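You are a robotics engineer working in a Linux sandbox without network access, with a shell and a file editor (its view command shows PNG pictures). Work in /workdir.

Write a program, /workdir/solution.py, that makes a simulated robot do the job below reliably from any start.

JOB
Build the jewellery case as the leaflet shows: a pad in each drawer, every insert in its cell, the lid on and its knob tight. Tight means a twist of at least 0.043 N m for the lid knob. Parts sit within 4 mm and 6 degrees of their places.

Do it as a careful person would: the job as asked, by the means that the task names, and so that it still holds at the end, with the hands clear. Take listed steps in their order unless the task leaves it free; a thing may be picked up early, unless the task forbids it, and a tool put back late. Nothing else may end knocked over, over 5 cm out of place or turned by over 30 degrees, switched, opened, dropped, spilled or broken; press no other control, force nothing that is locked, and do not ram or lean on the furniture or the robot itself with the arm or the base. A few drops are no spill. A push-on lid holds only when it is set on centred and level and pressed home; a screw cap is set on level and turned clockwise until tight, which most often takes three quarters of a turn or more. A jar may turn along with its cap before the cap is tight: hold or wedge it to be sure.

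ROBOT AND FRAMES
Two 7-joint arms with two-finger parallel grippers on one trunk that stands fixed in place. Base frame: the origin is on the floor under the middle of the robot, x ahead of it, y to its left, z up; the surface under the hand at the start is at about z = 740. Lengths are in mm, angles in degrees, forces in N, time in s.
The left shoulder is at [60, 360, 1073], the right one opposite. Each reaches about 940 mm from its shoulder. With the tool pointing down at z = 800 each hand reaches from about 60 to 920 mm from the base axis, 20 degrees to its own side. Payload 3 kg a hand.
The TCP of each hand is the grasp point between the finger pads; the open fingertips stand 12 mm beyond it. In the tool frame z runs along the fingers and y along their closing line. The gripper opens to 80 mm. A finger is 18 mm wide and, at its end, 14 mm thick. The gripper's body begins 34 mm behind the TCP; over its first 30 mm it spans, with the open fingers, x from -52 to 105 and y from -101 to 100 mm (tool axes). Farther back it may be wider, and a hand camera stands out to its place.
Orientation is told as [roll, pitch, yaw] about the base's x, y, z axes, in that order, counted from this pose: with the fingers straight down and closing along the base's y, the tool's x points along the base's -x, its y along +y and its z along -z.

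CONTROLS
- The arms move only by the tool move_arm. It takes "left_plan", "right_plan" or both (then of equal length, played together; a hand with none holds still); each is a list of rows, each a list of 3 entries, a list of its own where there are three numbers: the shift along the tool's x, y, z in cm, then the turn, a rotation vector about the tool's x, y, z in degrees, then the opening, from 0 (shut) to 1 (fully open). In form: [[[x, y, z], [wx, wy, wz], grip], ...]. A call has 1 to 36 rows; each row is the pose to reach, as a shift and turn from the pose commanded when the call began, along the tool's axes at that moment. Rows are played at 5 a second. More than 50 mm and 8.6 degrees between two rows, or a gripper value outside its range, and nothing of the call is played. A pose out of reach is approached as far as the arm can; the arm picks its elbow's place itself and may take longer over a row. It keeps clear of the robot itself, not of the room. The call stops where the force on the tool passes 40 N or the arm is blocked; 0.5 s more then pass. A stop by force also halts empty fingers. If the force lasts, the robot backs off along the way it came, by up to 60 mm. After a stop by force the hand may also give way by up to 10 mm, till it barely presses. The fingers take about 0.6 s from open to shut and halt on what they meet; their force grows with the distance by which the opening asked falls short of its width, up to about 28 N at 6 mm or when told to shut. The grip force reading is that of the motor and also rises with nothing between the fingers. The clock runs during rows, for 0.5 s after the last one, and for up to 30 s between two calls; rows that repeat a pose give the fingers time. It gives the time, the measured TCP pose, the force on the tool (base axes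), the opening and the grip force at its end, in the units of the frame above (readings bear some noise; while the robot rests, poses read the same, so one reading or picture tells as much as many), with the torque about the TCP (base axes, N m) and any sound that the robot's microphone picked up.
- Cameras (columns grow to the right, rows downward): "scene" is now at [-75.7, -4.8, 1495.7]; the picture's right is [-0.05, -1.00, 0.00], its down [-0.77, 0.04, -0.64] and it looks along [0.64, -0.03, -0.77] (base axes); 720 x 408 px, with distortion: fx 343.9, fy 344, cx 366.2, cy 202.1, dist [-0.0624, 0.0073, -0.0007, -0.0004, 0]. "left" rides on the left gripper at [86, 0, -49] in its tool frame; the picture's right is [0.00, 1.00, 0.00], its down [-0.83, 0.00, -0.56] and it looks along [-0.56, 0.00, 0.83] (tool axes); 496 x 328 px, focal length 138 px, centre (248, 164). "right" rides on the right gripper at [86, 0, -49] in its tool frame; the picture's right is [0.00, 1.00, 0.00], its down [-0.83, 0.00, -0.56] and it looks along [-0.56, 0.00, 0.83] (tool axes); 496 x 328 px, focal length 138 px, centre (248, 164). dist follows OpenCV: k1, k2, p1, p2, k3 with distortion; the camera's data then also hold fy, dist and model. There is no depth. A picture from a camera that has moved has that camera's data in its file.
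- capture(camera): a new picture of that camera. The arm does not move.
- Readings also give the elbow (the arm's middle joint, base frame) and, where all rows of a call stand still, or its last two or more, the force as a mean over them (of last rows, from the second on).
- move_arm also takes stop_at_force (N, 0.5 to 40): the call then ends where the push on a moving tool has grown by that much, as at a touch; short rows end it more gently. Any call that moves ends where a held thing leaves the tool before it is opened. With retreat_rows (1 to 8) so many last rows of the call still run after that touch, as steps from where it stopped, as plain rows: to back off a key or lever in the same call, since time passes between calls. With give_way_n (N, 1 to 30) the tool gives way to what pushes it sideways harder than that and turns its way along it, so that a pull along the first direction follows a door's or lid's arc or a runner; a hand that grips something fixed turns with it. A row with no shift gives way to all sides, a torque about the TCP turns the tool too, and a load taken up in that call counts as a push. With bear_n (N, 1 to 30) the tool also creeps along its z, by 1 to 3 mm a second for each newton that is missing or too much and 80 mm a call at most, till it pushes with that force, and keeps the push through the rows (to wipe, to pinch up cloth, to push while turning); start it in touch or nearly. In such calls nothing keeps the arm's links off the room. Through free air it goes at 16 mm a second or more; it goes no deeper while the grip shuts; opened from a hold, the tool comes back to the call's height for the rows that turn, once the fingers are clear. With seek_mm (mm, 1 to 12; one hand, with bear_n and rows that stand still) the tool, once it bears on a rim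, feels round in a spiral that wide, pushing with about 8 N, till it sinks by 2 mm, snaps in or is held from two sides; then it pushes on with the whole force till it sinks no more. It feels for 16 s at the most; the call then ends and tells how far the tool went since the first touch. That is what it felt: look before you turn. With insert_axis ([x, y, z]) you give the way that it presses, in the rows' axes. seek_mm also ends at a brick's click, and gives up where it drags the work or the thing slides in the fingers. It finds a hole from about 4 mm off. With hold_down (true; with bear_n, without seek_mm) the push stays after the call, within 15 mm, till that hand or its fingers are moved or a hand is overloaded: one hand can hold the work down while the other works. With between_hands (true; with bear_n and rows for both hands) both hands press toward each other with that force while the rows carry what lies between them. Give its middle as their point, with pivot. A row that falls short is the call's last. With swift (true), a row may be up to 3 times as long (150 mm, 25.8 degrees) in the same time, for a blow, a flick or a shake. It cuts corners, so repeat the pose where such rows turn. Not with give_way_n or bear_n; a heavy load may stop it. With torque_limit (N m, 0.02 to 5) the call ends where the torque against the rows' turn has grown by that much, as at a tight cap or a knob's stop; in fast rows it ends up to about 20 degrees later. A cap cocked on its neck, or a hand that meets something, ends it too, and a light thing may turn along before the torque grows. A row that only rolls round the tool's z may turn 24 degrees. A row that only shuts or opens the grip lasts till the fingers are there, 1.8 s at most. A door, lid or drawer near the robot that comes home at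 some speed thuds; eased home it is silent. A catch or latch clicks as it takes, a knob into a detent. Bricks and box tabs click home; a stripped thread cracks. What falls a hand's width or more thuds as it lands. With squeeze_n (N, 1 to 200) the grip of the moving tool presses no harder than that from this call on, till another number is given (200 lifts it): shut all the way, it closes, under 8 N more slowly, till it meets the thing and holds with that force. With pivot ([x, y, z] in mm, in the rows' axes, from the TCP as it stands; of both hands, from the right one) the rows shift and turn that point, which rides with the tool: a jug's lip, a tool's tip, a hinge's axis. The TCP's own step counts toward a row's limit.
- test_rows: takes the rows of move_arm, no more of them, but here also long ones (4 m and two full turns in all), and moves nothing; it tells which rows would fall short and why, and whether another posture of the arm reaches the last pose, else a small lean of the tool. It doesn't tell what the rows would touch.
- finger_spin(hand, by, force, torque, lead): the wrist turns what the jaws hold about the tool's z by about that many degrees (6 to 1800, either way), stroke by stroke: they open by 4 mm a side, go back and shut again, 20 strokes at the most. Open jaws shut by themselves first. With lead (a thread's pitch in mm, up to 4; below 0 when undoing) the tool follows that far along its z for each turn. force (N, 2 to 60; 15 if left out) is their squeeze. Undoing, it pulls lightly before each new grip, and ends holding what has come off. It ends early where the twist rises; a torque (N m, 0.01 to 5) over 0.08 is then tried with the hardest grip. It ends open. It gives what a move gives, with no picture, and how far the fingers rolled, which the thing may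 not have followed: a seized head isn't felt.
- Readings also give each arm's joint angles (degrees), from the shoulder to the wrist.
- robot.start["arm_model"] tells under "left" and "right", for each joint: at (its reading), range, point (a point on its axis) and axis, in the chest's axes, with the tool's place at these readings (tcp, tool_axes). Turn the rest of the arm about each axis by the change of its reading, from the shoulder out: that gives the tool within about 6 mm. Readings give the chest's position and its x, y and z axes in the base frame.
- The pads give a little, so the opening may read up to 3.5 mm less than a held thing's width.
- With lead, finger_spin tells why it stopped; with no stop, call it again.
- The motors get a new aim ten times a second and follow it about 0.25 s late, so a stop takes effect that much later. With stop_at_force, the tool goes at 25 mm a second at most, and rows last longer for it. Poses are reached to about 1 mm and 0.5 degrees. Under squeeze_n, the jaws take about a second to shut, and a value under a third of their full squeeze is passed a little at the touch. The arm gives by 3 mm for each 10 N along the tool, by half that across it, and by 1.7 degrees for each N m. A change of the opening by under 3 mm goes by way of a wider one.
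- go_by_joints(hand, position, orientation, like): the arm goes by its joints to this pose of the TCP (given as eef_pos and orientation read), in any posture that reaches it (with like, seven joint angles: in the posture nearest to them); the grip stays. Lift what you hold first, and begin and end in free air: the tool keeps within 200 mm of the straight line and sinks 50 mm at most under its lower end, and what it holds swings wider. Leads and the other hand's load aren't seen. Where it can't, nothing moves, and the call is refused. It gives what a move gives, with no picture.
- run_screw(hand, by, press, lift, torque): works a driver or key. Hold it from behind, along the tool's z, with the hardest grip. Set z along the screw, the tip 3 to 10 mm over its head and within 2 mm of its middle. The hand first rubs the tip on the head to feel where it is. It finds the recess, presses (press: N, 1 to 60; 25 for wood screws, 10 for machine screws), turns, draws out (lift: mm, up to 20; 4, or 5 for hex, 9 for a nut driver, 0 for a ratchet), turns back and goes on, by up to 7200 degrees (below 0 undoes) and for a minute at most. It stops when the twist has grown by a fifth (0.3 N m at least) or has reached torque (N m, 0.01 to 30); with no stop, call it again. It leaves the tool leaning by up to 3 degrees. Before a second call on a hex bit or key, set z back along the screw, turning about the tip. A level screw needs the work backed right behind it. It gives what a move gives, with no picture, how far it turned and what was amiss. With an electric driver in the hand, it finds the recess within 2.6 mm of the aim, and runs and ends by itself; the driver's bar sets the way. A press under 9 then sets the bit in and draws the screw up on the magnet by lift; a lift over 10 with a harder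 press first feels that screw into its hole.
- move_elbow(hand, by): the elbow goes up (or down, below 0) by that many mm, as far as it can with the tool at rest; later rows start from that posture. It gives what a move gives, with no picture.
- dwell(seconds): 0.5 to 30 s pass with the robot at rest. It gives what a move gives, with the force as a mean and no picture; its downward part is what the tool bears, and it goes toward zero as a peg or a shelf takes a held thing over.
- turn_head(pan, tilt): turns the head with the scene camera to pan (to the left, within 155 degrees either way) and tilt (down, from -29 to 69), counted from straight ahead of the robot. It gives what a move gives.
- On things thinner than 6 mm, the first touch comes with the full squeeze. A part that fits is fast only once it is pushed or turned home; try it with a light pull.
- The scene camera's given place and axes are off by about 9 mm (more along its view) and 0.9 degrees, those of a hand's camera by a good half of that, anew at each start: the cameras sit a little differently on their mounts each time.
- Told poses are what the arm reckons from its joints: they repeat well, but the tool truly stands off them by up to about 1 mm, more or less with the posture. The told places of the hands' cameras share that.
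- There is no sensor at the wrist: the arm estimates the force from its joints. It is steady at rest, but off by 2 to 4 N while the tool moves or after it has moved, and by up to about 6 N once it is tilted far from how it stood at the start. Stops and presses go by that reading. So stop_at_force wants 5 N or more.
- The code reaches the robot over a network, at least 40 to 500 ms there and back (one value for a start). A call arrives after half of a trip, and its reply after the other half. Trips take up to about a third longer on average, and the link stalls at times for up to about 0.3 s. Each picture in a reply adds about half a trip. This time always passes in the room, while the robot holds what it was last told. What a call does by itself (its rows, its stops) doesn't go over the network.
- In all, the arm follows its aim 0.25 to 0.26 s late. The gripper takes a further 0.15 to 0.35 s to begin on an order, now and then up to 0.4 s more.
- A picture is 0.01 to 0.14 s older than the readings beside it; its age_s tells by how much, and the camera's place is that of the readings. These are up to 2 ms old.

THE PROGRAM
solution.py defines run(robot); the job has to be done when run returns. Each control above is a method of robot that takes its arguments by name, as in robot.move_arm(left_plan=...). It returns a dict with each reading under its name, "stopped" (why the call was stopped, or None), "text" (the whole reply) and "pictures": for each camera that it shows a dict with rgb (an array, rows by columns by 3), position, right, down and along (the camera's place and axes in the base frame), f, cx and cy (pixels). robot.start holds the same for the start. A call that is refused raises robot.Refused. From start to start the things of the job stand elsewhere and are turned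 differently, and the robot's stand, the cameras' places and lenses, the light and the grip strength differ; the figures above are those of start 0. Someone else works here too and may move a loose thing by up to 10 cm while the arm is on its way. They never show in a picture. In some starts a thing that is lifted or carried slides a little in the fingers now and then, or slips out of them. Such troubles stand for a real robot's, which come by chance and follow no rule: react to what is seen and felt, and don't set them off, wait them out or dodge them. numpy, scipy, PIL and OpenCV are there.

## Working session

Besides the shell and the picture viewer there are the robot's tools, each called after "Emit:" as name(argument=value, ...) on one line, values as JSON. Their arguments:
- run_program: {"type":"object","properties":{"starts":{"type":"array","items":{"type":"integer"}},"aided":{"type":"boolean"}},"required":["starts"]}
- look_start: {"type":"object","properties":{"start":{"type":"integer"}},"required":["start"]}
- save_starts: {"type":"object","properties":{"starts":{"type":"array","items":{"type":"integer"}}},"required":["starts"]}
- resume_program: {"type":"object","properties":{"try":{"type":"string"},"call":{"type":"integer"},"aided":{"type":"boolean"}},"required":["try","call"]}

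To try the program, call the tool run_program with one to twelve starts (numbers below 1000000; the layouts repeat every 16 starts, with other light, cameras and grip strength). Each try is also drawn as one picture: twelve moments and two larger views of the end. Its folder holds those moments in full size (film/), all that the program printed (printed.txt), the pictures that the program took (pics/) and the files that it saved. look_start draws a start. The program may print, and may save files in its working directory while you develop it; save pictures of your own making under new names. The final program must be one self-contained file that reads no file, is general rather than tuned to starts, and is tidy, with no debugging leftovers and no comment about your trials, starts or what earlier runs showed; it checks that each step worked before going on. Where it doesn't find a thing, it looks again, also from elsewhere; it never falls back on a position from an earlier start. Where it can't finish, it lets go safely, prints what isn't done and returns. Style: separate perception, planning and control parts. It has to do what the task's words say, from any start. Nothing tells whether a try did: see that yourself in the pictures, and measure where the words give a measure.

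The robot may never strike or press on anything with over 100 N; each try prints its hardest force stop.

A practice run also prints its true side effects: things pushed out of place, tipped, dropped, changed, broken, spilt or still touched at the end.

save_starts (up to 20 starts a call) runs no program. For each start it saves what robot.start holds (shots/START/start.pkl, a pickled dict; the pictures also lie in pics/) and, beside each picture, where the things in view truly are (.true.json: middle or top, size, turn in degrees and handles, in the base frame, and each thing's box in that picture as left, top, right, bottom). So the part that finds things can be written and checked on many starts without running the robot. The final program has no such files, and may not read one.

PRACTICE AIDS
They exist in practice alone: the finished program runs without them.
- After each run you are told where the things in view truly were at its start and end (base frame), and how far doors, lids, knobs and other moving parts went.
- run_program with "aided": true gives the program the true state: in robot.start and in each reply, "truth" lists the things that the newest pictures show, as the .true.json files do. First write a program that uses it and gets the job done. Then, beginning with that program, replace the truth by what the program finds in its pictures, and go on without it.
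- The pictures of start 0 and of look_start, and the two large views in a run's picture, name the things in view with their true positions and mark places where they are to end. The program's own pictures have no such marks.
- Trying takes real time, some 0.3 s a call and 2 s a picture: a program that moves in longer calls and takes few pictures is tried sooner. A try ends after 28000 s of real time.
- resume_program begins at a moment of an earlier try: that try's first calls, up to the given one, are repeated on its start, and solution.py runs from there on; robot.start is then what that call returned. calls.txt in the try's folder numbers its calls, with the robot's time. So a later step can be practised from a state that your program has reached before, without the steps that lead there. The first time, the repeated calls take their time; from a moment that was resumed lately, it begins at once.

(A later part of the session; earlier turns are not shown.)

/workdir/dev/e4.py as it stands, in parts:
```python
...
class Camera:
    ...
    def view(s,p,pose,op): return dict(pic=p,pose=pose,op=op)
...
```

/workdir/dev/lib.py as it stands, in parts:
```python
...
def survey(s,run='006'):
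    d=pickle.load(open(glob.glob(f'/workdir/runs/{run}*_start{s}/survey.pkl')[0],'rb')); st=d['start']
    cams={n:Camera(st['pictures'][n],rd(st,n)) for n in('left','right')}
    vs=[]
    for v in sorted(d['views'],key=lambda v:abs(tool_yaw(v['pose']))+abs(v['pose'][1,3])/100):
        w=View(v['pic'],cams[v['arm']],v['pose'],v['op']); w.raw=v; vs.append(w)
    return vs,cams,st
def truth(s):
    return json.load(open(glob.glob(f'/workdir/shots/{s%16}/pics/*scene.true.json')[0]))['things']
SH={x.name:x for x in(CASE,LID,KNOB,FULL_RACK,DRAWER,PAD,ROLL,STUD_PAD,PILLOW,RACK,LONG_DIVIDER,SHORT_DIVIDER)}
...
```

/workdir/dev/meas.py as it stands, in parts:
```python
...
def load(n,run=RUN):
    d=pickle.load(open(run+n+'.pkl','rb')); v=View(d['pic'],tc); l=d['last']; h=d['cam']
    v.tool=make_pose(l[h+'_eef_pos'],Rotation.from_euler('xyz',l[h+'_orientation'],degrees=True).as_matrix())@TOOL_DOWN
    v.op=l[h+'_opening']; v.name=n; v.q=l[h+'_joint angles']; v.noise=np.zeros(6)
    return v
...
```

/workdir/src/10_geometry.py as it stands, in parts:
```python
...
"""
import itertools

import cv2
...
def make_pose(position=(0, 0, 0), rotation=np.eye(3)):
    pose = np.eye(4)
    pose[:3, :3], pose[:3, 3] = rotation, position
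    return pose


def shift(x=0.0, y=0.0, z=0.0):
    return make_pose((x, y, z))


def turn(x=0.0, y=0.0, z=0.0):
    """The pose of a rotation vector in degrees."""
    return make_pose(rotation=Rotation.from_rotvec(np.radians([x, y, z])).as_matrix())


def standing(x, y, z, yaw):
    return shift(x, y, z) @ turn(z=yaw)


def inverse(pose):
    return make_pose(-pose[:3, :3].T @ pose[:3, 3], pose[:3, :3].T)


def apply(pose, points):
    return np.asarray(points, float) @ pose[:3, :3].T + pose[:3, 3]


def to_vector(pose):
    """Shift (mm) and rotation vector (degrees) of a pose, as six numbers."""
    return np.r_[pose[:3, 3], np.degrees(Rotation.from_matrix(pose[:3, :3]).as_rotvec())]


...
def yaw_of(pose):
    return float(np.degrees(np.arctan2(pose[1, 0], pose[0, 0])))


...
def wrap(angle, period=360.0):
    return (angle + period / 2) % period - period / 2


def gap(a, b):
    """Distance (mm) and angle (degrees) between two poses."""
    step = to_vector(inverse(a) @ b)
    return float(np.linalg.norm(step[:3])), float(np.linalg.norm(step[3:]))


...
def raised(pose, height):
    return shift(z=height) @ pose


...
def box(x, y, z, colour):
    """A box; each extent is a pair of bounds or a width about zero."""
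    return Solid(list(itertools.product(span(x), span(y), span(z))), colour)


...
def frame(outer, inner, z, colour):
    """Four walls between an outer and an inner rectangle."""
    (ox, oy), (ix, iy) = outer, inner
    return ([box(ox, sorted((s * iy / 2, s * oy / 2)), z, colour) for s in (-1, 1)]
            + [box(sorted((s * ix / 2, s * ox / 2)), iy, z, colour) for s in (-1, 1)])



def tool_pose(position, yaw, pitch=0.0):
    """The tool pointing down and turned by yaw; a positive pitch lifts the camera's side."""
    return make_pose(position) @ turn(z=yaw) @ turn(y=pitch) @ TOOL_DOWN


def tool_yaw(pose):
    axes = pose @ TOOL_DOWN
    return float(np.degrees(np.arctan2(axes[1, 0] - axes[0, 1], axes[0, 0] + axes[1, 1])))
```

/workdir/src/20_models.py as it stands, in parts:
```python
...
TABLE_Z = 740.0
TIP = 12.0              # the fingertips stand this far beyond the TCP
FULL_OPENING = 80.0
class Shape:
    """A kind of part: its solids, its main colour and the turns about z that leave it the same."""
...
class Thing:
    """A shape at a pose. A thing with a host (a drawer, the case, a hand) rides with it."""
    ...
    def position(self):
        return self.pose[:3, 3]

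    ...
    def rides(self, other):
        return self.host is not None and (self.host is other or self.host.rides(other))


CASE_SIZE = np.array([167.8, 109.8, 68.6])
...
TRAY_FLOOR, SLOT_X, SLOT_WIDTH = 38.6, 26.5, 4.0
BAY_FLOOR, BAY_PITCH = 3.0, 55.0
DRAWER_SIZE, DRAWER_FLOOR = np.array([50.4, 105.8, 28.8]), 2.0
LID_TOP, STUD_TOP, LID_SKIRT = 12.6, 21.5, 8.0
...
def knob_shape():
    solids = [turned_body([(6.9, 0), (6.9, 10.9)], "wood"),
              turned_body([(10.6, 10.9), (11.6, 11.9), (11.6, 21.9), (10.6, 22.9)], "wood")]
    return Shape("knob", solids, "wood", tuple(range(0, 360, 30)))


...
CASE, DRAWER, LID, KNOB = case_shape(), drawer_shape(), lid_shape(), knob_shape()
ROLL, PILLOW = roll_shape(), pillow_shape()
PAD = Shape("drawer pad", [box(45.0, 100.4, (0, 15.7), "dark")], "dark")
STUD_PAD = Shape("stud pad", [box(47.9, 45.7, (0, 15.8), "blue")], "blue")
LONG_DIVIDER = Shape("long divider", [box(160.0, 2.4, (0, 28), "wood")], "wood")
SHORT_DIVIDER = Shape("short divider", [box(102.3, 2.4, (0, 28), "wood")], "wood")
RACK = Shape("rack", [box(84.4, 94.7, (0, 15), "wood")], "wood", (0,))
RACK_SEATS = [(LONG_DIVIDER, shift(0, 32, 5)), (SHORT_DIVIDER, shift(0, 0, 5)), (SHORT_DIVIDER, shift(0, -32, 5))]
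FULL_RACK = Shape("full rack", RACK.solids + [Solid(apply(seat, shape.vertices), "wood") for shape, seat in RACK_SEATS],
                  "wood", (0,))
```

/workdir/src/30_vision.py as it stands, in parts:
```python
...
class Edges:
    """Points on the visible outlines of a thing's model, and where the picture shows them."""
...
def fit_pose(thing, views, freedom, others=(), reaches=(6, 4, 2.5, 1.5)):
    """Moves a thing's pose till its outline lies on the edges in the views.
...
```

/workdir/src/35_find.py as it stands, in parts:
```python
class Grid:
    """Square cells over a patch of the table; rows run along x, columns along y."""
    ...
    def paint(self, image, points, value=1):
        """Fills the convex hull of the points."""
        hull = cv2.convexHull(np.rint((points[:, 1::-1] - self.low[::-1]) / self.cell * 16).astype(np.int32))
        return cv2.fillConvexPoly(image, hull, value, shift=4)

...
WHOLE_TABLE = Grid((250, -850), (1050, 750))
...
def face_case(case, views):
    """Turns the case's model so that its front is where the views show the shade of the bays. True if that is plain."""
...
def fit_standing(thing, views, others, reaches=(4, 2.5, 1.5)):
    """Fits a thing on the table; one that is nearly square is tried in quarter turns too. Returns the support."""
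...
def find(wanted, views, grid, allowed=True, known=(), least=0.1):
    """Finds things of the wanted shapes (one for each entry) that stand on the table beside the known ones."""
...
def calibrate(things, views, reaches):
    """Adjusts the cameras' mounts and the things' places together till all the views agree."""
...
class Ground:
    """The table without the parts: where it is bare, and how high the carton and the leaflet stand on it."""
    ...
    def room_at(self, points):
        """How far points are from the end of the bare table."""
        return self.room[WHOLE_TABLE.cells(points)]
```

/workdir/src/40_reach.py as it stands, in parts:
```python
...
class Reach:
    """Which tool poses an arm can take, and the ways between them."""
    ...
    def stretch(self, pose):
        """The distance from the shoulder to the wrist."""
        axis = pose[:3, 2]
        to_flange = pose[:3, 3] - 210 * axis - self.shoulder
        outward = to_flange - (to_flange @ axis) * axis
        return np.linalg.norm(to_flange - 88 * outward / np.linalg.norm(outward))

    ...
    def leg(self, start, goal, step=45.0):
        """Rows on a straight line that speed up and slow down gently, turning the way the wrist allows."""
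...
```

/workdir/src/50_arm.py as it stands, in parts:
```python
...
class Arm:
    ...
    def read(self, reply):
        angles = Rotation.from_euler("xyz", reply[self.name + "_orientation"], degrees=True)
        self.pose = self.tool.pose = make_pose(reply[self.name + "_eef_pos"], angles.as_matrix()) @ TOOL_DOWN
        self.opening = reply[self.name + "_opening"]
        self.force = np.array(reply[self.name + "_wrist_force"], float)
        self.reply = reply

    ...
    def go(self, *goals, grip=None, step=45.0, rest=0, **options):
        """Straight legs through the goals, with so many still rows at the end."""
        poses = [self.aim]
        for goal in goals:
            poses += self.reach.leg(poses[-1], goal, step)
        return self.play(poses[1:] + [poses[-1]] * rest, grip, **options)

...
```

View /workdir/tmp/a.png

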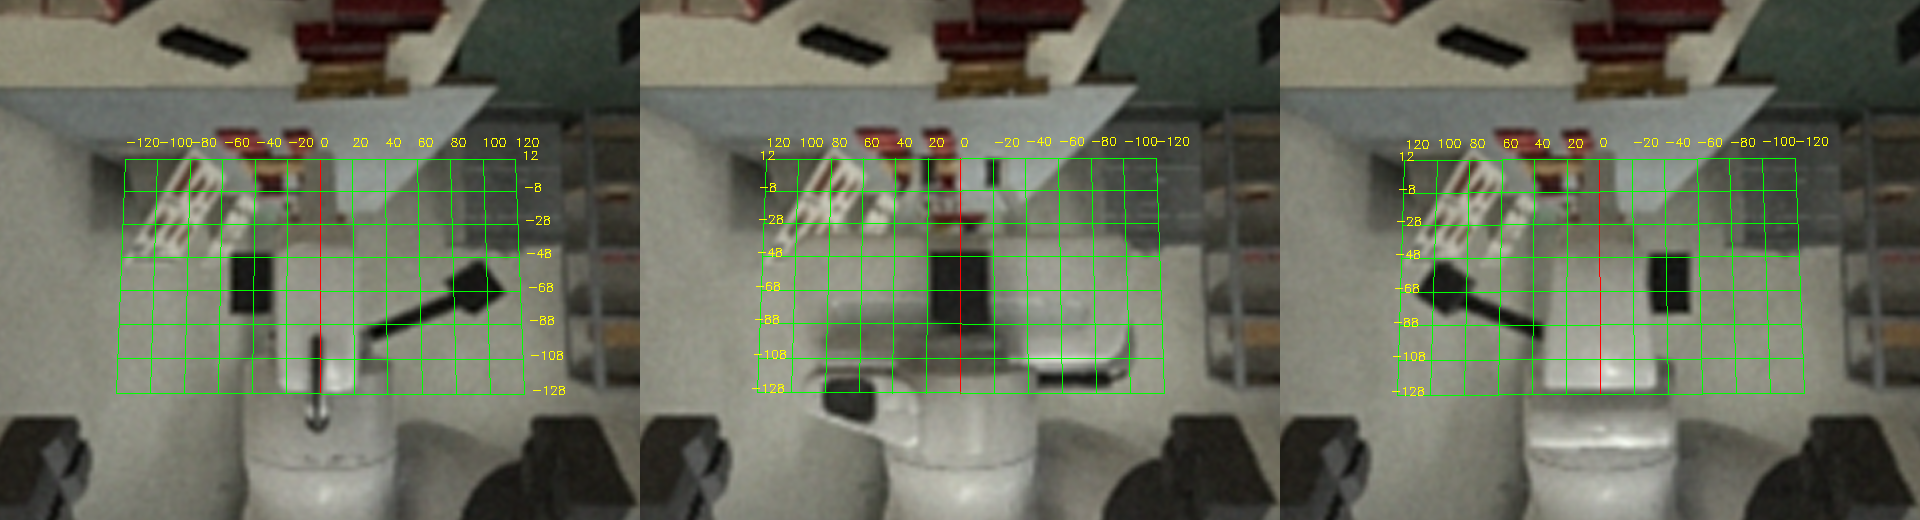

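```bash
cd /workdir; cat > src/38_bench.py <<'E'


STOCK = [CASE, FULL_RACK, LID, KNOB] + [DRAWER, PAD, ROLL] * 3 + [STUD_PAD, PILLOW] * 2
LANDMARKS = [CASE, FULL_RACK, LID] + [DRAWER, PAD] * 3 + [STUD_PAD] * 2


class Bench:
    """What is known of the table and of the things on it."""

    def __init__(self):
        self.things, self.ground = [], None

    def take_stock(self, views):
        """Calibrates the cameras and finds all the parts. Returns the shapes that are missing."""
        landmarks = find(LANDMARKS, views, WHOLE_TABLE, least=0.04)
        if len(landmarks) < 3:
            return STOCK
        calibrate([thing for thing in landmarks if thing.shape not in (CASE, FULL_RACK)], views, (6, 4, 2.5))
        self.ground = Ground(views, find(LANDMARKS, views, WHOLE_TABLE))
        self.things = find(STOCK, views, WHOLE_TABLE, self.ground.room > 8)
        calibrate([thing for thing in self.things if thing.shape is not PILLOW], views, (2.5, 1.5))
        missing = list(STOCK)
        for thing in self.things:
            missing.remove(thing.shape)
        for rack in self.all(FULL_RACK):
            rack.shape = RACK
            self.things += [Thing(shape, seat, rack) for shape, seat in RACK_SEATS]
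        return missing

    def all(self, shape):
        return [thing for thing in self.things if thing.shape is shape]

    def loose(self):
        return [thing for thing in self.things if thing.host is None and thing.shape is not RACK]

    def near(self, thing, margin=60):
        return [other for other in self.things if other is not thing and np.linalg.norm(
            other.position[:2] - thing.position[:2]) < other.shape.radius + thing.shape.radius + margin]

    def measure(self, thing, view, freedom, reaches=(5, 3, 2, 1.5)):
        """Corrects a thing's pose from a close view. False, and no change, if the view doesn't show it there."""
        before = thing.pose
        support = fit_pose(thing, [view], np.array(freedom, float), self.near(thing), reaches)
        note("measure", thing, support, to_vector(inverse(before) @ thing.pose), view)
        if support < (0.35 if thing.shape is PILLOW else 0.5):
            thing.pose = before
            return False
        return True

    def measure_standing(self, thing, view):
        """The same for a thing that stands on the table."""
        before = thing.pose
        support = fit_standing(thing, [view], self.near(thing), (6, 3, 2, 1.5))
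        note("standing", thing, support, to_vector(inverse(before) @ thing.pose), view)
        if support < (0.35 if thing.shape is PILLOW else 0.5):
            thing.pose = before
            return False
        return True

    def search(self, thing, views, radius=160):
        """Looks for a thing that isn't where it was. True if it is found standing on the table."""
        grid = Grid(np.maximum(thing.position[:2] - radius - thing.shape.radius, WHOLE_TABLE.low),
                    np.minimum(thing.position[:2] + radius + thing.shape.radius, (1050, 750)))
        known = [other for other in self.things if other is not thing and not other.rides(thing)]
        allowed = self.ground.room_at(np.dstack([grid.x, grid.y])) > 5
        found = find([thing.shape], views, grid, allowed, known, 0.15)
        note("search", thing, [t.position for t in found])
        if found:
            turned = abs(wrap(yaw_of(found[0].pose) - yaw_of(thing.pose))) > 90
            thing.host, thing.pose = None, found[0].pose @ turn(z=180 * (thing.shape is CASE and turned))
        return bool(found)

    def keep_track(self, view, apart_from):
        """Follows the loose things in a view that have been moved since they were last seen."""
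        for thing in self.loose():
            if thing is not apart_from and np.linalg.norm(thing.position[:2] - view.tool[:2, 3]) < 200:
                edges = Edges(view, thing, self.near(thing, 120)).search(3)
                if len(edges.points) > 12 and edges.support(2.0) < 0.3:
                    self.search(thing, [view])
E
cat > src/42_plan.py <<'E'


def lattice(xs, ys, z, pitch=7.0):
    x, y = (np.linspace(low, high, int(np.ceil((high - low) / pitch)) + 1) for low, high in (xs, ys))
    return np.array(list(itertools.product(x, y, [z])))


BODY_POINTS = np.concatenate([
    lattice((-23, 23), (-101, 101), -34), lattice((-33, 33), (-103, 103), -65, 12),
    lattice((-54, -23), (-20, 20), -42), lattice((23, 70), (-8, 8), -62), lattice((70, 110), (-24, 24), -44),
    lattice((-50, 50), (-100, 100), -110, 25), lattice((-60, 60), (-60, 60), -200, 40)])
FINGER_POINTS = np.concatenate([lattice((-9, 9), (0, 14), TIP), lattice((-10, 10), (14, 19), -8), lattice((-11, 11), (19, 27), -24)])


def hand_points(opening):
    """Points on the underside of the gripper, in the tool frame."""
    finger = FINGER_POINTS + (0, opening / 2, 0)
    return np.concatenate([BODY_POINTS, finger, finger * (1, -1, 1)])


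def base_points(shape):
    low, high = shape.vertices.min(axis=0), shape.vertices.max(axis=0)
    return lattice((low[0], high[0]), (low[1], high[1]), 0, 12)


class Space:
    """How high the table is covered, leaving out some things and those that ride on them."""

    def __init__(self, bench, without=()):
        heights = bench.ground.heights.copy()
        things = [thing for thing in bench.things if not any(thing is out or thing.rides(out) for out in without)]
        for corners in sorted((apply(thing.pose, thing.shape.vertices) for thing in things), key=lambda c: c[:, 2].max()):
            WHOLE_TABLE.paint(heights, corners, float(corners[:, 2].max()))
        heights = np.maximum(heights, bench.ground.heights)
        self.tight, self.wide = (cv2.dilate(heights, np.ones((size, size), np.uint8)) for size in (3, 9))

    def clearance(self, points):
        """The least height of the points over what lies under or beside them."""
        return (points[:, 2] - self.wide[WHOLE_TABLE.cells(points)]).min()

    def cost(self, points):
        cells = WHOLE_TABLE.cells(points)
        if (points[:, 2] - self.tight[cells]).min() < 1.4:
            return np.inf
        return float((points[:, 2] - self.wide[cells]).min() < 1.4)


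class Grasp:
    """A way to hold a part: the fingertips at a spot of its frame, closing across the given width.

    With a skew the open fingers come down turned by that angle, and the part turns to them as they shut."""

    def __init__(self, spot, yaw, width, pitch=0.0, skew=0.0, cost=0.0):
        x, y, self.tips = spot
        lean, twist = np.radians([abs(pitch), abs(skew)])
        self.pose = tool_pose((x, y, self.tips + 9 * np.sin(lean) + 5 * np.cos(lean)), yaw, pitch) @ shift(z=5 - TIP)
        self.width, self.skew = width, turn(z=skew)
        self.opening = min((width + 18 * np.sin(twist)) / np.cos(twist) + 11, FULL_OPENING)
        self.cost = cost + abs(pitch) / 20 + abs(skew) / 12
        self.points = hand_points(self.opening)


def block_grasps(shape, tips, **options):
    return [Grasp((0, 0, tips), yaw, shape.size[1 - yaw // 90 % 2], **options) for yaw in (0, 90, 180, 270)]


def fitting_grasps(shape):
    """The grasps with which a part can be put in its place."""
    if shape is PAD:
        return [Grasp((0, y, 9), yaw, 45, cost=abs(y) / 20) for y in (0, -15, 15) for yaw in (90, 270)]
    if shape is DRAWER:
        return [Grasp((0, -28, 18), 90, DRAWER_SIZE[0], pitch=-8)]
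    if shape is LONG_DIVIDER:
        return [Grasp((0, 0, 16), yaw, 2.4) for yaw in (0, 180)]
    if shape is SHORT_DIVIDER:
        return [Grasp((x, 0, 16), yaw, 2.4) for x in (-20, 20) for yaw in (0, 180)]
    if shape is ROLL:
        return [Grasp((0, 0, 9), yaw, shape.size[0]) for yaw in (90, 270)]
    if shape is STUD_PAD:
        return block_grasps(shape, 9)
    if shape is PILLOW:
        return block_grasps(shape, 12)
    if shape is LID:
        return [Grasp((0, 0, 14.2), yaw, 5, cost=0.5 * bool(yaw % 180)) for yaw in range(0, 360, 30)]
    if shape is KNOB:
        return [Grasp((0, 0, 9), yaw, 23.2) for yaw in range(0, 360, 30)]
    return []


def moving_grasps(shape):
    """The grasps with which a part can be moved on the table."""
    grasps = []
    for pitch in (0, 15, -15, 30, -30):
        if shape is CASE:
            grasps += [Grasp((x, side * (CASE_SIZE[1] / 2 - 3), 45), yaw, 6, pitch, cost=abs(x) / 10)
                       for x in (0, -12, 12) for side in (-1, 1) for yaw in (0, 180)]
        elif shape in (PAD, DRAWER):
            grasps += [Grasp((0, y, shape.height / 4), yaw, shape.size[0], pitch, cost=abs(y) / 25)
                       for y in (0, -30, 30) for yaw in (90, 270)]
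        elif shape is ROLL:
            grasps += block_grasps(shape, 3, pitch=pitch)
            grasps += [Grasp((0, 0, 3), yaw, shape.size[1], pitch, skew) for yaw in (0, 180) for skew in (-45, -30, -15, 15, 30, 45)]
        elif shape in (STUD_PAD, PILLOW):
            grasps += [grasp for skew in (0, -20, 20) for grasp in block_grasps(shape, shape.height / 4, pitch=pitch, skew=skew)]
        elif shape is KNOB:
            grasps += [Grasp((0, 0, 9), yaw, 23.2, pitch) for yaw in range(0, 360, 20)]
        elif shape is LID and abs(pitch) < 20:
            grasps += [Grasp((0, 0, 13.6), yaw, 5, pitch, cost=abs(pitch) / 10) for yaw in range(0, 360, 30)]
    return grasps


SHAPES = (CASE, DRAWER, PAD, LONG_DIVIDER, SHORT_DIVIDER, ROLL, STUD_PAD, PILLOW, LID, KNOB)
FITTING_GRASPS = {shape: fitting_grasps(shape) for shape in SHAPES}
MOVING_GRASPS = {shape: moving_grasps(shape) for shape in SHAPES}
DRAWER_LEFT_OUT = 42.0


class Place:
    """Where a part belongs: its seat in a host, and the height of the rim over which it goes in."""

    def __init__(self, name, shape, host, seat, rim):
        self.name, self.shape, self.host, self.seat, self.rim = name, shape, host, seat, rim
        self.part = None

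    def way(self, grasp, seat):
        """The part's poses in the host's frame just before it enters and where the fingers let go."""
        if self.shape is DRAWER:
            return shift(0, -DRAWER_SIZE[1] - 4, 1.4) @ seat, shift(0, -DRAWER_LEFT_OUT, 1.0) @ seat
        depth = self.rim - seat[2, 3]
        fingers_stay_out = self.shape in (PAD, ROLL, STUD_PAD, PILLOW)
        return raised(seat, depth + 3), raised(seat, depth + 1.5 - grasp.tips if fingers_stay_out else 0)

    def seats(self):
        return [self.seat @ turn(z=angle) for angle in self.shape.symmetry]


def leaflet_places(case, drawers, lid):
    """The places in the leaflet's order."""
    rim, cell_x, cell_y = CASE_SIZE[2], 52.8, 25.1
    places = [Place("a pad in a drawer", PAD, drawer, shift(z=DRAWER_FLOOR), DRAWER_SIZE[2]) for drawer in drawers]
    places += [Place("a drawer in its bay", DRAWER, case, shift(bay * BAY_PITCH, (DRAWER_SIZE[1] - CASE_SIZE[1]) / 2, BAY_FLOOR), rim)
               for bay in (0, -1, 1)]
    places += [Place("the long divider", LONG_DIVIDER, case, shift(z=TRAY_FLOOR), rim)]
    places += [Place("a short divider", SHORT_DIVIDER, case, standing(x, 0, TRAY_FLOOR, 90), rim) for x in (-SLOT_X, SLOT_X)]
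    places += [Place("a ring roll", ROLL, case, shift(-cell_x, y - cell_y, TRAY_FLOOR), rim) for y in (-15.8, 15.8, 0)]
    places += [Place("a stud pad", STUD_PAD, case, shift(x, -cell_y, TRAY_FLOOR), rim) for x in (0, cell_x)]
    places += [Place("a watch pillow", PILLOW, case, shift(x, cell_y, TRAY_FLOOR), rim) for x in (0, cell_x)]
    return places + [Place("the lid", LID, case, shift(z=rim - LID_SKIRT), rim),
                     Place("the knob", KNOB, lid, shift(z=STUD_TOP - 3), STUD_TOP)]


Plan = collections.namedtuple("Plan", "cost arm thing grasp goal")
LANE = Shape("lane", [box(200, (-185, -50), (0, 1), "none")])


def cheapest(plans):
    return min(plans, key=lambda plan: plan.cost, default=None)


class Planner:
    """Chooses the arm, the grasp and, where things must make room, free places for them."""

    def __init__(self, bench, arms):
        self.bench, self.arms = bench, arms

    @staticmethod
    def pose_cost(arm, tool, grasp, space):
        cost = arm.reach.cost(tool)
        return cost + space.cost(apply(tool, grasp.points)) if cost < np.inf else cost

    def picks(self, thing, grasps, space=None):
        """The ways to pick a thing up, as plans without a goal."""
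        space = space or Space(self.bench, [thing.host or thing])
        plans = [Plan(grasp.cost + self.pose_cost(arm, grasp.skew_of(thing.pose), grasp, space), arm, thing, grasp, None)
                 for grasp in grasps for arm in self.arms]
        return sorted((plan for plan in plans if plan.cost < np.inf), key=lambda plan: plan.cost)

    def deliveries(self, place, picks, space):
        """The picks completed by the ways to put the thing in its place; the goal is its seat."""
        for pick in picks:
            for seat in place.seats():
                cost = max(self.pose_cost(pick.arm, place.host.pose @ pose @ pick.grasp.pose, pick.grasp, space)
                           for pose in place.way(pick.grasp, seat))
                if cost < np.inf:
                    yield pick._replace(cost=pick.cost + cost, goal=seat)

    def direct(self, thing, place):
        """The best way to take a thing to its place in one go, or None."""
        picks = self.picks(thing, FITTING_GRASPS[thing.shape])
        return cheapest(self.deliveries(place, picks, Space(self.bench, [thing, place.host])))

    def free_spots(self, thing, reserved):
        """Poses on the table that leave room round the thing, the roomy and near ones first."""
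        taken = np.zeros(WHOLE_TABLE.x.shape, np.uint8)
        for other in self.bench.things + reserved:
            if other is not thing and not other.rides(thing):
                WHOLE_TABLE.paint(taken, apply(other.pose, other.shape.vertices))
        room = np.minimum(ndimage.distance_transform_edt(taken == 0) * WHOLE_TABLE.cell, self.bench.ground.room)
        centres = np.c_[WHOLE_TABLE.x[::6, ::6].ravel(), WHOLE_TABLE.y[::6, ::6].ravel()]
        centres = centres[room[WHOLE_TABLE.cells(centres)] > thing.shape.size[:2].min() / 2 + 8]
        spots = []
        for yaw in range(0, 360, 30):
            outline = apply(turn(z=yaw), base_points(thing.shape))[:, :2]
            least = room[WHOLE_TABLE.cells(centres[:, None] + outline)].min(axis=1)
            costs = (40 - least.clip(0, 40)) / 8 + np.linalg.norm(centres - thing.position[:2], axis=1) / 200
            spots += [(cost, x, y, yaw) for cost, (x, y) in zip(costs[least > 10], centres[least > 10])]
        return sorted(spots)

    def move_aside(self, thing, reserved, onward):
        """A way to move a thing to a free spot from which onward() gives a plan for it, or None."""
        picks, start, best = self.picks(thing, MOVING_GRASPS[thing.shape])[:12], thing.pose, None
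        space = Space(self.bench, [thing])
        for spot_cost, x, y, yaw in self.free_spots(thing, reserved) if picks else ():
            if best is not None and spot_cost + picks[0].cost + 1 > best.cost:
                break
            thing.pose = standing(x, y, TABLE_Z, yaw)
            plan = cheapest(pick._replace(cost=pick.cost + self.pose_cost(pick.arm, thing.pose @ pick.grasp.pose, pick.grasp, space))
                            for pick in picks)
            after = onward() if plan.cost < np.inf else None
            if after is not None and (best is None or spot_cost + plan.cost + after.cost < best.cost):
                best = plan._replace(cost=spot_cost + plan.cost + after.cost, goal=thing.pose)
        thing.pose = start
        return best

    def cruise(self, arm, goal, load):
        """The height at which the tool, with what it holds, clears everything on its way to the goal."""
        points = hand_points(max(arm.opening, arm.grip))
        if load is not None:
            points = np.concatenate([points, apply(load.seat, base_points(load.shape))])
        space = Space(self.bench, [] if load is None else [load])
        return max(pose[2, 3] - space.clearance(apply(pose, points)) for pose in [arm.aim] + arm.reach.leg(arm.aim, goal, 15)) + 14

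    def lookout(self, arm, tool, top):
        """A pose over the given one from which the camera looks nearly straight down at that spot."""
        away = -tool[:3, 0] * (1, 1, 0) / np.linalg.norm(tool[:2, 0])
        pose = raised(tool, max(top + 65, TABLE_Z + 110) - tool[2, 3])
        space, points = Space(self.bench, [arm.tool]), hand_points(FULL_OPENING)
        for back in (50, 25, 0):
            look = make_pose(away * back) @ pose
            lift = max(0.0, 12 - space.clearance(apply(look, points)))
            if lift < 25 and arm.reach.cost(raised(look, lift)) < np.inf:
                break
        return raised(look, lift)
E
python - <<'E'
s=open('/workdir/src/42_plan.py').read()
s=s.replace('''        self.points = hand_points(self.opening)

''','''        self.points = hand_points(self.opening)

    def on(self, thing):
        """The tool's pose when the fingers shut on the thing."""
        return thing.pose @ self.skew @ self.pose

''').replace('grasp.skew_of(thing.pose)','grasp.on(thing)')
open('/workdir/src/42_plan.py','w').write(s)
s=open('/workdir/src/10_geometry.py').read()
s=s.replace('import itertools\n','import collections\nimport itertools\n')
open('/workdir/src/10_geometry.py','w').write(s)
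E
```

```text
(no output)
```

```bash
cd /workdir; df -h /workdir | tail -1; python - <<'E'
s=open('/workdir/src/42_plan.py').read()
a=s.index('    def deliveries'); b=s.index('    def free_spots')
s=s[:a]+'''    def deliver(self, place, picks, space):
        """The best of the picks, completed by the seat in which it can put the thing, or None."""
        best = None
        for pick, seat in itertools.product(picks, place.seats()):
            if best is not None and pick.cost >= best.cost:
                break
            cost = pick.cost + max(self.pose_cost(pick.arm, place.host.pose @ pose @ pick.grasp.pose, pick.grasp, space)
                                   for pose in place.way(pick.grasp, seat))
            if cost < (np.inf if best is None else best.cost):
                best = pick._replace(cost=cost, goal=seat)
        return best

    def direct(self, thing, place):
        """The best way to take a thing to its place in one go, or None."""
        picks = self.picks(thing, FITTING_GRASPS[thing.shape])
        return self.deliver(place, picks, Space(self.bench, [thing, place.host])) if picks else None

    def can_serve(self, place):
        """Whether some arm could put a part in that place."""
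        picks = [Plan(0, arm, None, grasp, None) for arm in self.arms for grasp in FITTING_GRASPS[place.shape]]
        return self.deliver(place, picks, Space(self.bench, [place.host])) is not None

    def put_down(self, picks, pose, space):
        """The best of the picks with which the thing can be stood at a pose, or None."""
        plans = [pick._replace(cost=pick.cost + self.pose_cost(pick.arm, pose @ pick.grasp.pose, pick.grasp, space), goal=pose)
                 for pick in picks]
        return cheapest(plan for plan in plans if plan.cost < np.inf)

'''+s[b:]
s=s.replace('''            plan = cheapest(pick._replace(cost=pick.cost + self.pose_cost(pick.arm, thing.pose @ pick.grasp.pose, pick.grasp, space))
                            for pick in picks)
            after = onward() if plan.cost < np.inf else None
''','''            plan = self.put_down(picks, thing.pose, space)
            after = plan and onward()
''').replace('best = plan._replace(cost=spot_cost + plan.cost + after.cost, goal=thing.pose)','best = plan._replace(cost=spot_cost + plan.cost + after.cost)')
s=s.replace('''    def cruise(self''','''    def rough_sites(self, case, with_lane):
        """Poses for the case on the bare table, those with the fewest things in the way first."""
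        things = [thing for thing in self.bench.things if thing.host is None and thing is not case]
        outlines = [apply(thing.pose, base_points(thing.shape))[:, :2] for thing in things]
        centres = np.array(list(itertools.product(np.arange(360.0, 760, 20), np.arange(-260.0, 261, 20))))
        choices = [(case.position[None, :2], yaw_of(case.pose), 0.0)] + [(centres, yaw, 1.5) for yaw in range(0, 360, 15)]
        sites = []
        for spots, yaw, cost in choices:
            axes = turn(z=yaw)[:2, :2]
            corners = [(x, y) for x in (-90, 0, 90) for y in (60, -60, -165 if with_lane else 0)]
            costs = cost + np.where(self.bench.ground.room_at(spots[:, None] + corners @ axes.T).min(axis=1) > 4, 0, np.inf)
            for arm in self.arms:
                costs = costs + (np.linalg.norm(spots - arm.reach.shoulder[:2], axis=1) - 620).clip(0) / 50
            for thing, outline in zip(things, outlines):
                local = (outline - spots[:, None]) @ axes
                beside = (np.abs(local) - CASE_SIZE[:2] / 2).max(axis=2).min(axis=1)
                blocks = (beside < 14) | with_lane & in_lane(local).any(axis=1)
                costs = costs + np.where(blocks, {RACK: np.inf, LID: 2.5}.get(thing.shape, 1.2), 0.3 * (beside < 45))
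            sites += [(cost, x, y, yaw) for cost, (x, y) in zip(costs, spots) if cost < np.inf]
        return sorted(sites)

    def in_the_way(self, case, site, with_lane):
        """The loose things that must be moved before the case can be filled at that site."""
        start, blockers = case.pose, []
        case.pose = site
        for thing in self.bench.loose():
            local = apply(inverse(site) @ thing.pose, base_points(thing.shape))[:, :2]
            if thing is not case and ((np.abs(local) - CASE_SIZE[:2] / 2).max(axis=1).min() < 14 * (gap(start, site)[0] > 1)
                                      or with_lane and in_lane(local).any()
                                      or not self.picks(thing, FITTING_GRASPS[thing.shape]) and not self.picks(thing, MOVING_GRASPS[thing.shape])):
                blockers.append(thing)
        case.pose = start
        return blockers

    def site_cost(self, case, site, places, with_lane):
        """How much work it is to do the places with the case at that site."""
        blockers = self.in_the_way(case, site, with_lane)
        cleared = Planner(self.bench.without(blockers), self.arms)
        cost = sum({LID: 2.5}.get(thing.shape, 1.2) + 20 * (not self.picks(thing, MOVING_GRASPS[thing.shape])) for thing in blockers)
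        if gap(case.pose, site)[0] > 1:
            move = cleared.put_down(cleared.picks(case, MOVING_GRASPS[CASE]), site, Space(cleared.bench, [case]))
            cost += 1.5 + move.cost if move else np.inf
        start, spare = case.pose, [thing for thing in cleared.bench.things if thing.host is None or thing.host.shape is RACK]
        case.pose = site
        for place in places if cost < np.inf else ():
            thing = next((thing for thing in spare if thing.shape is place.shape), None)
            plan = thing and cleared.direct(thing, place)
            spare = [other for other in spare if other is not thing]
            if plan:
                cost += min(plan.cost, 3) / 3
            elif place.host is case and not cleared.can_serve(place):
                cost = np.inf
                break
            elif thing:
                cost += 1.2
        case.pose = start
        return cost

    def site(self, case, places, with_lane):
        """The best pose for the case in which to do the remaining places, or None."""
        tried, best = [], (np.inf, None)
        for rough, x, y, yaw in self.rough_sites(case, with_lane):
            if len(tried) >= (14 if best[0] < 20 else 60):
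                break
            if all(np.hypot(x - u, y - v) > 45 or abs(wrap(yaw - w)) > 25 for u, v, w in tried):
                tried.append((x, y, yaw))
                site = standing(x, y, TABLE_Z, yaw)
                best = min(best, (self.site_cost(case, site, places, with_lane), site), key=lambda pair: pair[0])
        note("site", len(tried), best[0], None if best[1] is None else (best[1][:2, 3], yaw_of(best[1])))
        return best[1]

    def cruise(self''')
s=s.replace('''def cheapest(plans):''','''def in_lane(points):
    """Whether points of the case's frame lie where the drawers go in."""
    return (np.abs(points[..., 0]) < 100) & (points[..., 1] < 0) & (points[..., 1] > -185)


def cheapest(plans):''')
open('/workdir/src/42_plan.py','w').write(s)
s=open('/workdir/src/38_bench.py').read()
s=s.replace('''    def __init__(self):
        self.things, self.ground = [], None
''','''    def __init__(self, things=(), ground=None):
        self.things, self.ground = list(things), ground

    def without(self, things):
        return Bench([thing for thing in self.things if not any(thing is out or thing.rides(out) for out in things)], self.ground)
''')
open('/workdir/src/38_bench.py','w').write(s)
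s=open('/workdir/src/42_plan.py').read()
s=s.replace('''        things = [thing for thing in bench.things if not any(thing is out or thing.rides(out) for out in without)]
''','''        things = bench.without(without).things
''')
open('/workdir/src/42_plan.py','w').write(s)
s=open('/workdir/src/20_models.py').read()
s=s.replace('tuple(range(0, 360, 30))','(0, 90, 180, 270)')
open('/workdir/src/20_models.py','w').write(s)
E
cat >> dev/lib.py <<'E'
def note(*a): pass
class FakeArm:
    def __init__(s,st,n): s.name=n; s.reach=Reach(st,n)
E
cat > tmp/t9.py <<'E'
exec(open('/workdir/dev/lib.py').read())
for s in map(int,sys.argv[1:]):
    vs,cams,st=survey(s); t0=time.time(); b=Bench(); m=b.take_stock(vs); o=''
    NM={'jewellery case':'case','small drawer':'drawer'}
    fc=face_case(b.all(CASE)[0],vs)
    for t in truth(s):
        n=NM.get(t['name'],t['name']); c=[x for x in b.things if x.shape.name==n]
        if not c: continue
        P=lambda x:apply(x.pose,(0,-5.35 if n=='drawer' else 0,0))[:2]
        x=min(c,key=lambda x:np.linalg.norm(P(x)-t['centre'][:2])); e=P(x)-t['centre'][:2]; a=wrap(yaw_of(x.pose)-t['yaw'],360/len(x.shape.symmetry))
        if np.abs(e).max()>1.8 or abs(a)>2.5: o+=f' {n} {e.round(1)} {a:.1f};'
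    print(s,[x.name for x in m],round(time.time()-t0),fc,o)
    case=b.all(CASE)[0]
    if abs(wrap(yaw_of(case.pose)-truth(s)[0]['yaw']))>90: case.pose=case.pose@turn(z=180)
    idx={id(t):i for i,t in enumerate(b.things)}
    pickle.dump(([(t.shape.name,t.seat,idx.get(id(t.host))) for t in b.things],b.ground.__dict__,st),open(f'tmp/bench{s}.pkl','wb'))
E
cat >> dev/lib.py <<'E'
def bench(s):
    a,g,st=pickle.load(open(f'/workdir/tmp/bench{s}.pkl','rb')); th=[Thing(SH[n],p) for n,p,h in a]
    for t,(n,p,h) in zip(th,a): t.host=None if h is None else th[h]
    G=Ground.__new__(Ground); G.__dict__=g
    return Bench(th,G),st
E
export OMP_NUM_THREADS=1; (python tmp/t9.py 0 1 2 3 > tmp/o1 2>&1 & python tmp/t9.py 4 5 6 7 > tmp/o2 2>&1; wait); cat tmp/o1 tmp/o2
cat > tmp/t10.py <<'E'
exec(open('/workdir/dev/lib.py').read())
def note(*a): print(*a,end=' ')
for s in map(int,sys.argv[1:]):
    b,st=bench(s); p=Planner(b,[FakeArm(st,n) for n in('left','right')]); case=b.all(CASE)[0]
    pl=leaflet_places(case,b.all(DRAWER),b.all(LID)[0]); t0=time.time()
    print(s,'nopick',[t.shape.name for t in b.loose() if not p.picks(t,MOVING_GRASPS[t.shape])],end=' ')
    site=p.site(case,pl,True); print(round(time.time()-t0,1),'from',case.position[:2].round(),round(yaw_of(case.pose)),[t.shape.name for t in p.in_the_way(case,site,True)])
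E
python tmp/t10.py 0 1 2 3 4 5 6 7
```

```text
/dev/vda        252G  1.7G   80G   3% /
0 [] 19 False  watch pillow [0.7 0.3] 89.7;
1 [] 21 True  watch pillow [0.6 0.7] 89.4;
2 [] 20 True  watch pillow [-0.9  3.6] -89.7;
3 [] 20 True  ring roll [0.  0.4] -4.7;
4 [] 18 True  drawer pad [ 1.2 -2.4] 0.4;
5 [] 20 True 
6 [] 20 True 
7 [] 20 True  watch pillow [1.3 1. ] 87.7;
0 nopick [] site 14 7.07603728140853 (array([540., -60.]), 119.99999999999999) 1.6 from [ 618. -116.] 87 ['drawer', 'drawer pad']
1 nopick ['drawer pad'] site 60 26.603550958432596 (array([640., 100.]), 150.0) 5.0 from [712.  83.] -131 ['drawer pad']
2 nopick [] site 14 8.273127537091776 (array([580.,  40.]), 135.0) 1.6 from [751.  15.] 171 ['drawer', 'drawer pad']
3 nopick [] site 14 7.286929750707854 (array([560.,  20.]), 89.99999999999999) 1.7 from [695.  -9.] -147 ['drawer', 'drawer']
4 nopick ['drawer', 'drawer pad'] site 60 30.694895445519446 (array([520., 120.]), 29.999999999999996) 5.1 from [ 707. -215.] -1 ['drawer', 'drawer pad', 'drawer pad']
5 nopick [] site 14 6.514555867791514 (array([480.,  80.]), 75.0) 1.6 from [768. 106.] 85 ['drawer pad', 'watch pillow']
6 nopick ['drawer pad'] site 60 25.375709210389655 (array([445.47, -11.73]), 106.02590374379233) 5.3 from [445. -12.] 106 ['drawer pad', 'drawer pad']
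7 nopick ['drawer', 'drawer pad'] site 14 14.669356186202158 (array([540., -80.]), 75.0) 1.8 from [663. -49.] -179 ['stud pad', 'ring roll']
```

```bash
cd /workdir; cat > tmp/t11.py <<'E'
exec(open('/workdir/dev/lib.py').read())
s=1
b,st=bench(s); p=Planner(b,[FakeArm(st,n) for n in('left','right')])
t=max(b.all(PAD),key=lambda t:t.position[0]); sp=Space(b,[t]); a=p.arms[0]
for g in MOVING_GRASPS[PAD]:
    T=g.on(t); P=apply(T,g.points); c=P[:,2]-sp.tight[WHOLE_TABLE.cells(P)]; k=c.argmin()
    if a.reach.stretch(T)<700: print(T[:3,3].round(),round(tool_yaw(T)),round(a.reach.stretch(T)),round(a.reach.cost(T),1),c.min().round(),g.points[k].round(),P[k].round())
E
python tmp/t11.py
```

```text
[846. 242. 758.] -163 674 0.9 -20.0 [ 23. 101. -34.] [889. 149. 797.]
[846. 242. 758.] 17 674 0.9 -20.0 [ -23. -101.  -34.] [889. 149. 797.]
[873. 250. 759.] -163 669 0.8 -48.0 [ 23. 101. -34.] [906. 154. 800.]
[902. 259. 759.] -163 696 inf -98.0 [ 23. 101. -34.] [934. 163. 800.]
[845. 241. 759.] -163 644 0.4 1.0 [ 23. 101. -34.] [877. 145. 800.]
[873. 250. 759.] 17 669 0.8 -48.0 [ -23. -101.  -34.] [906. 154. 800.]
[902. 259. 759.] 17 696 inf -98.0 [ -23. -101.  -34.] [934. 163. 800.]
[845. 241. 759.] 17 644 0.4 1.0 [ -23. -101.  -34.] [877. 145. 800.]
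```

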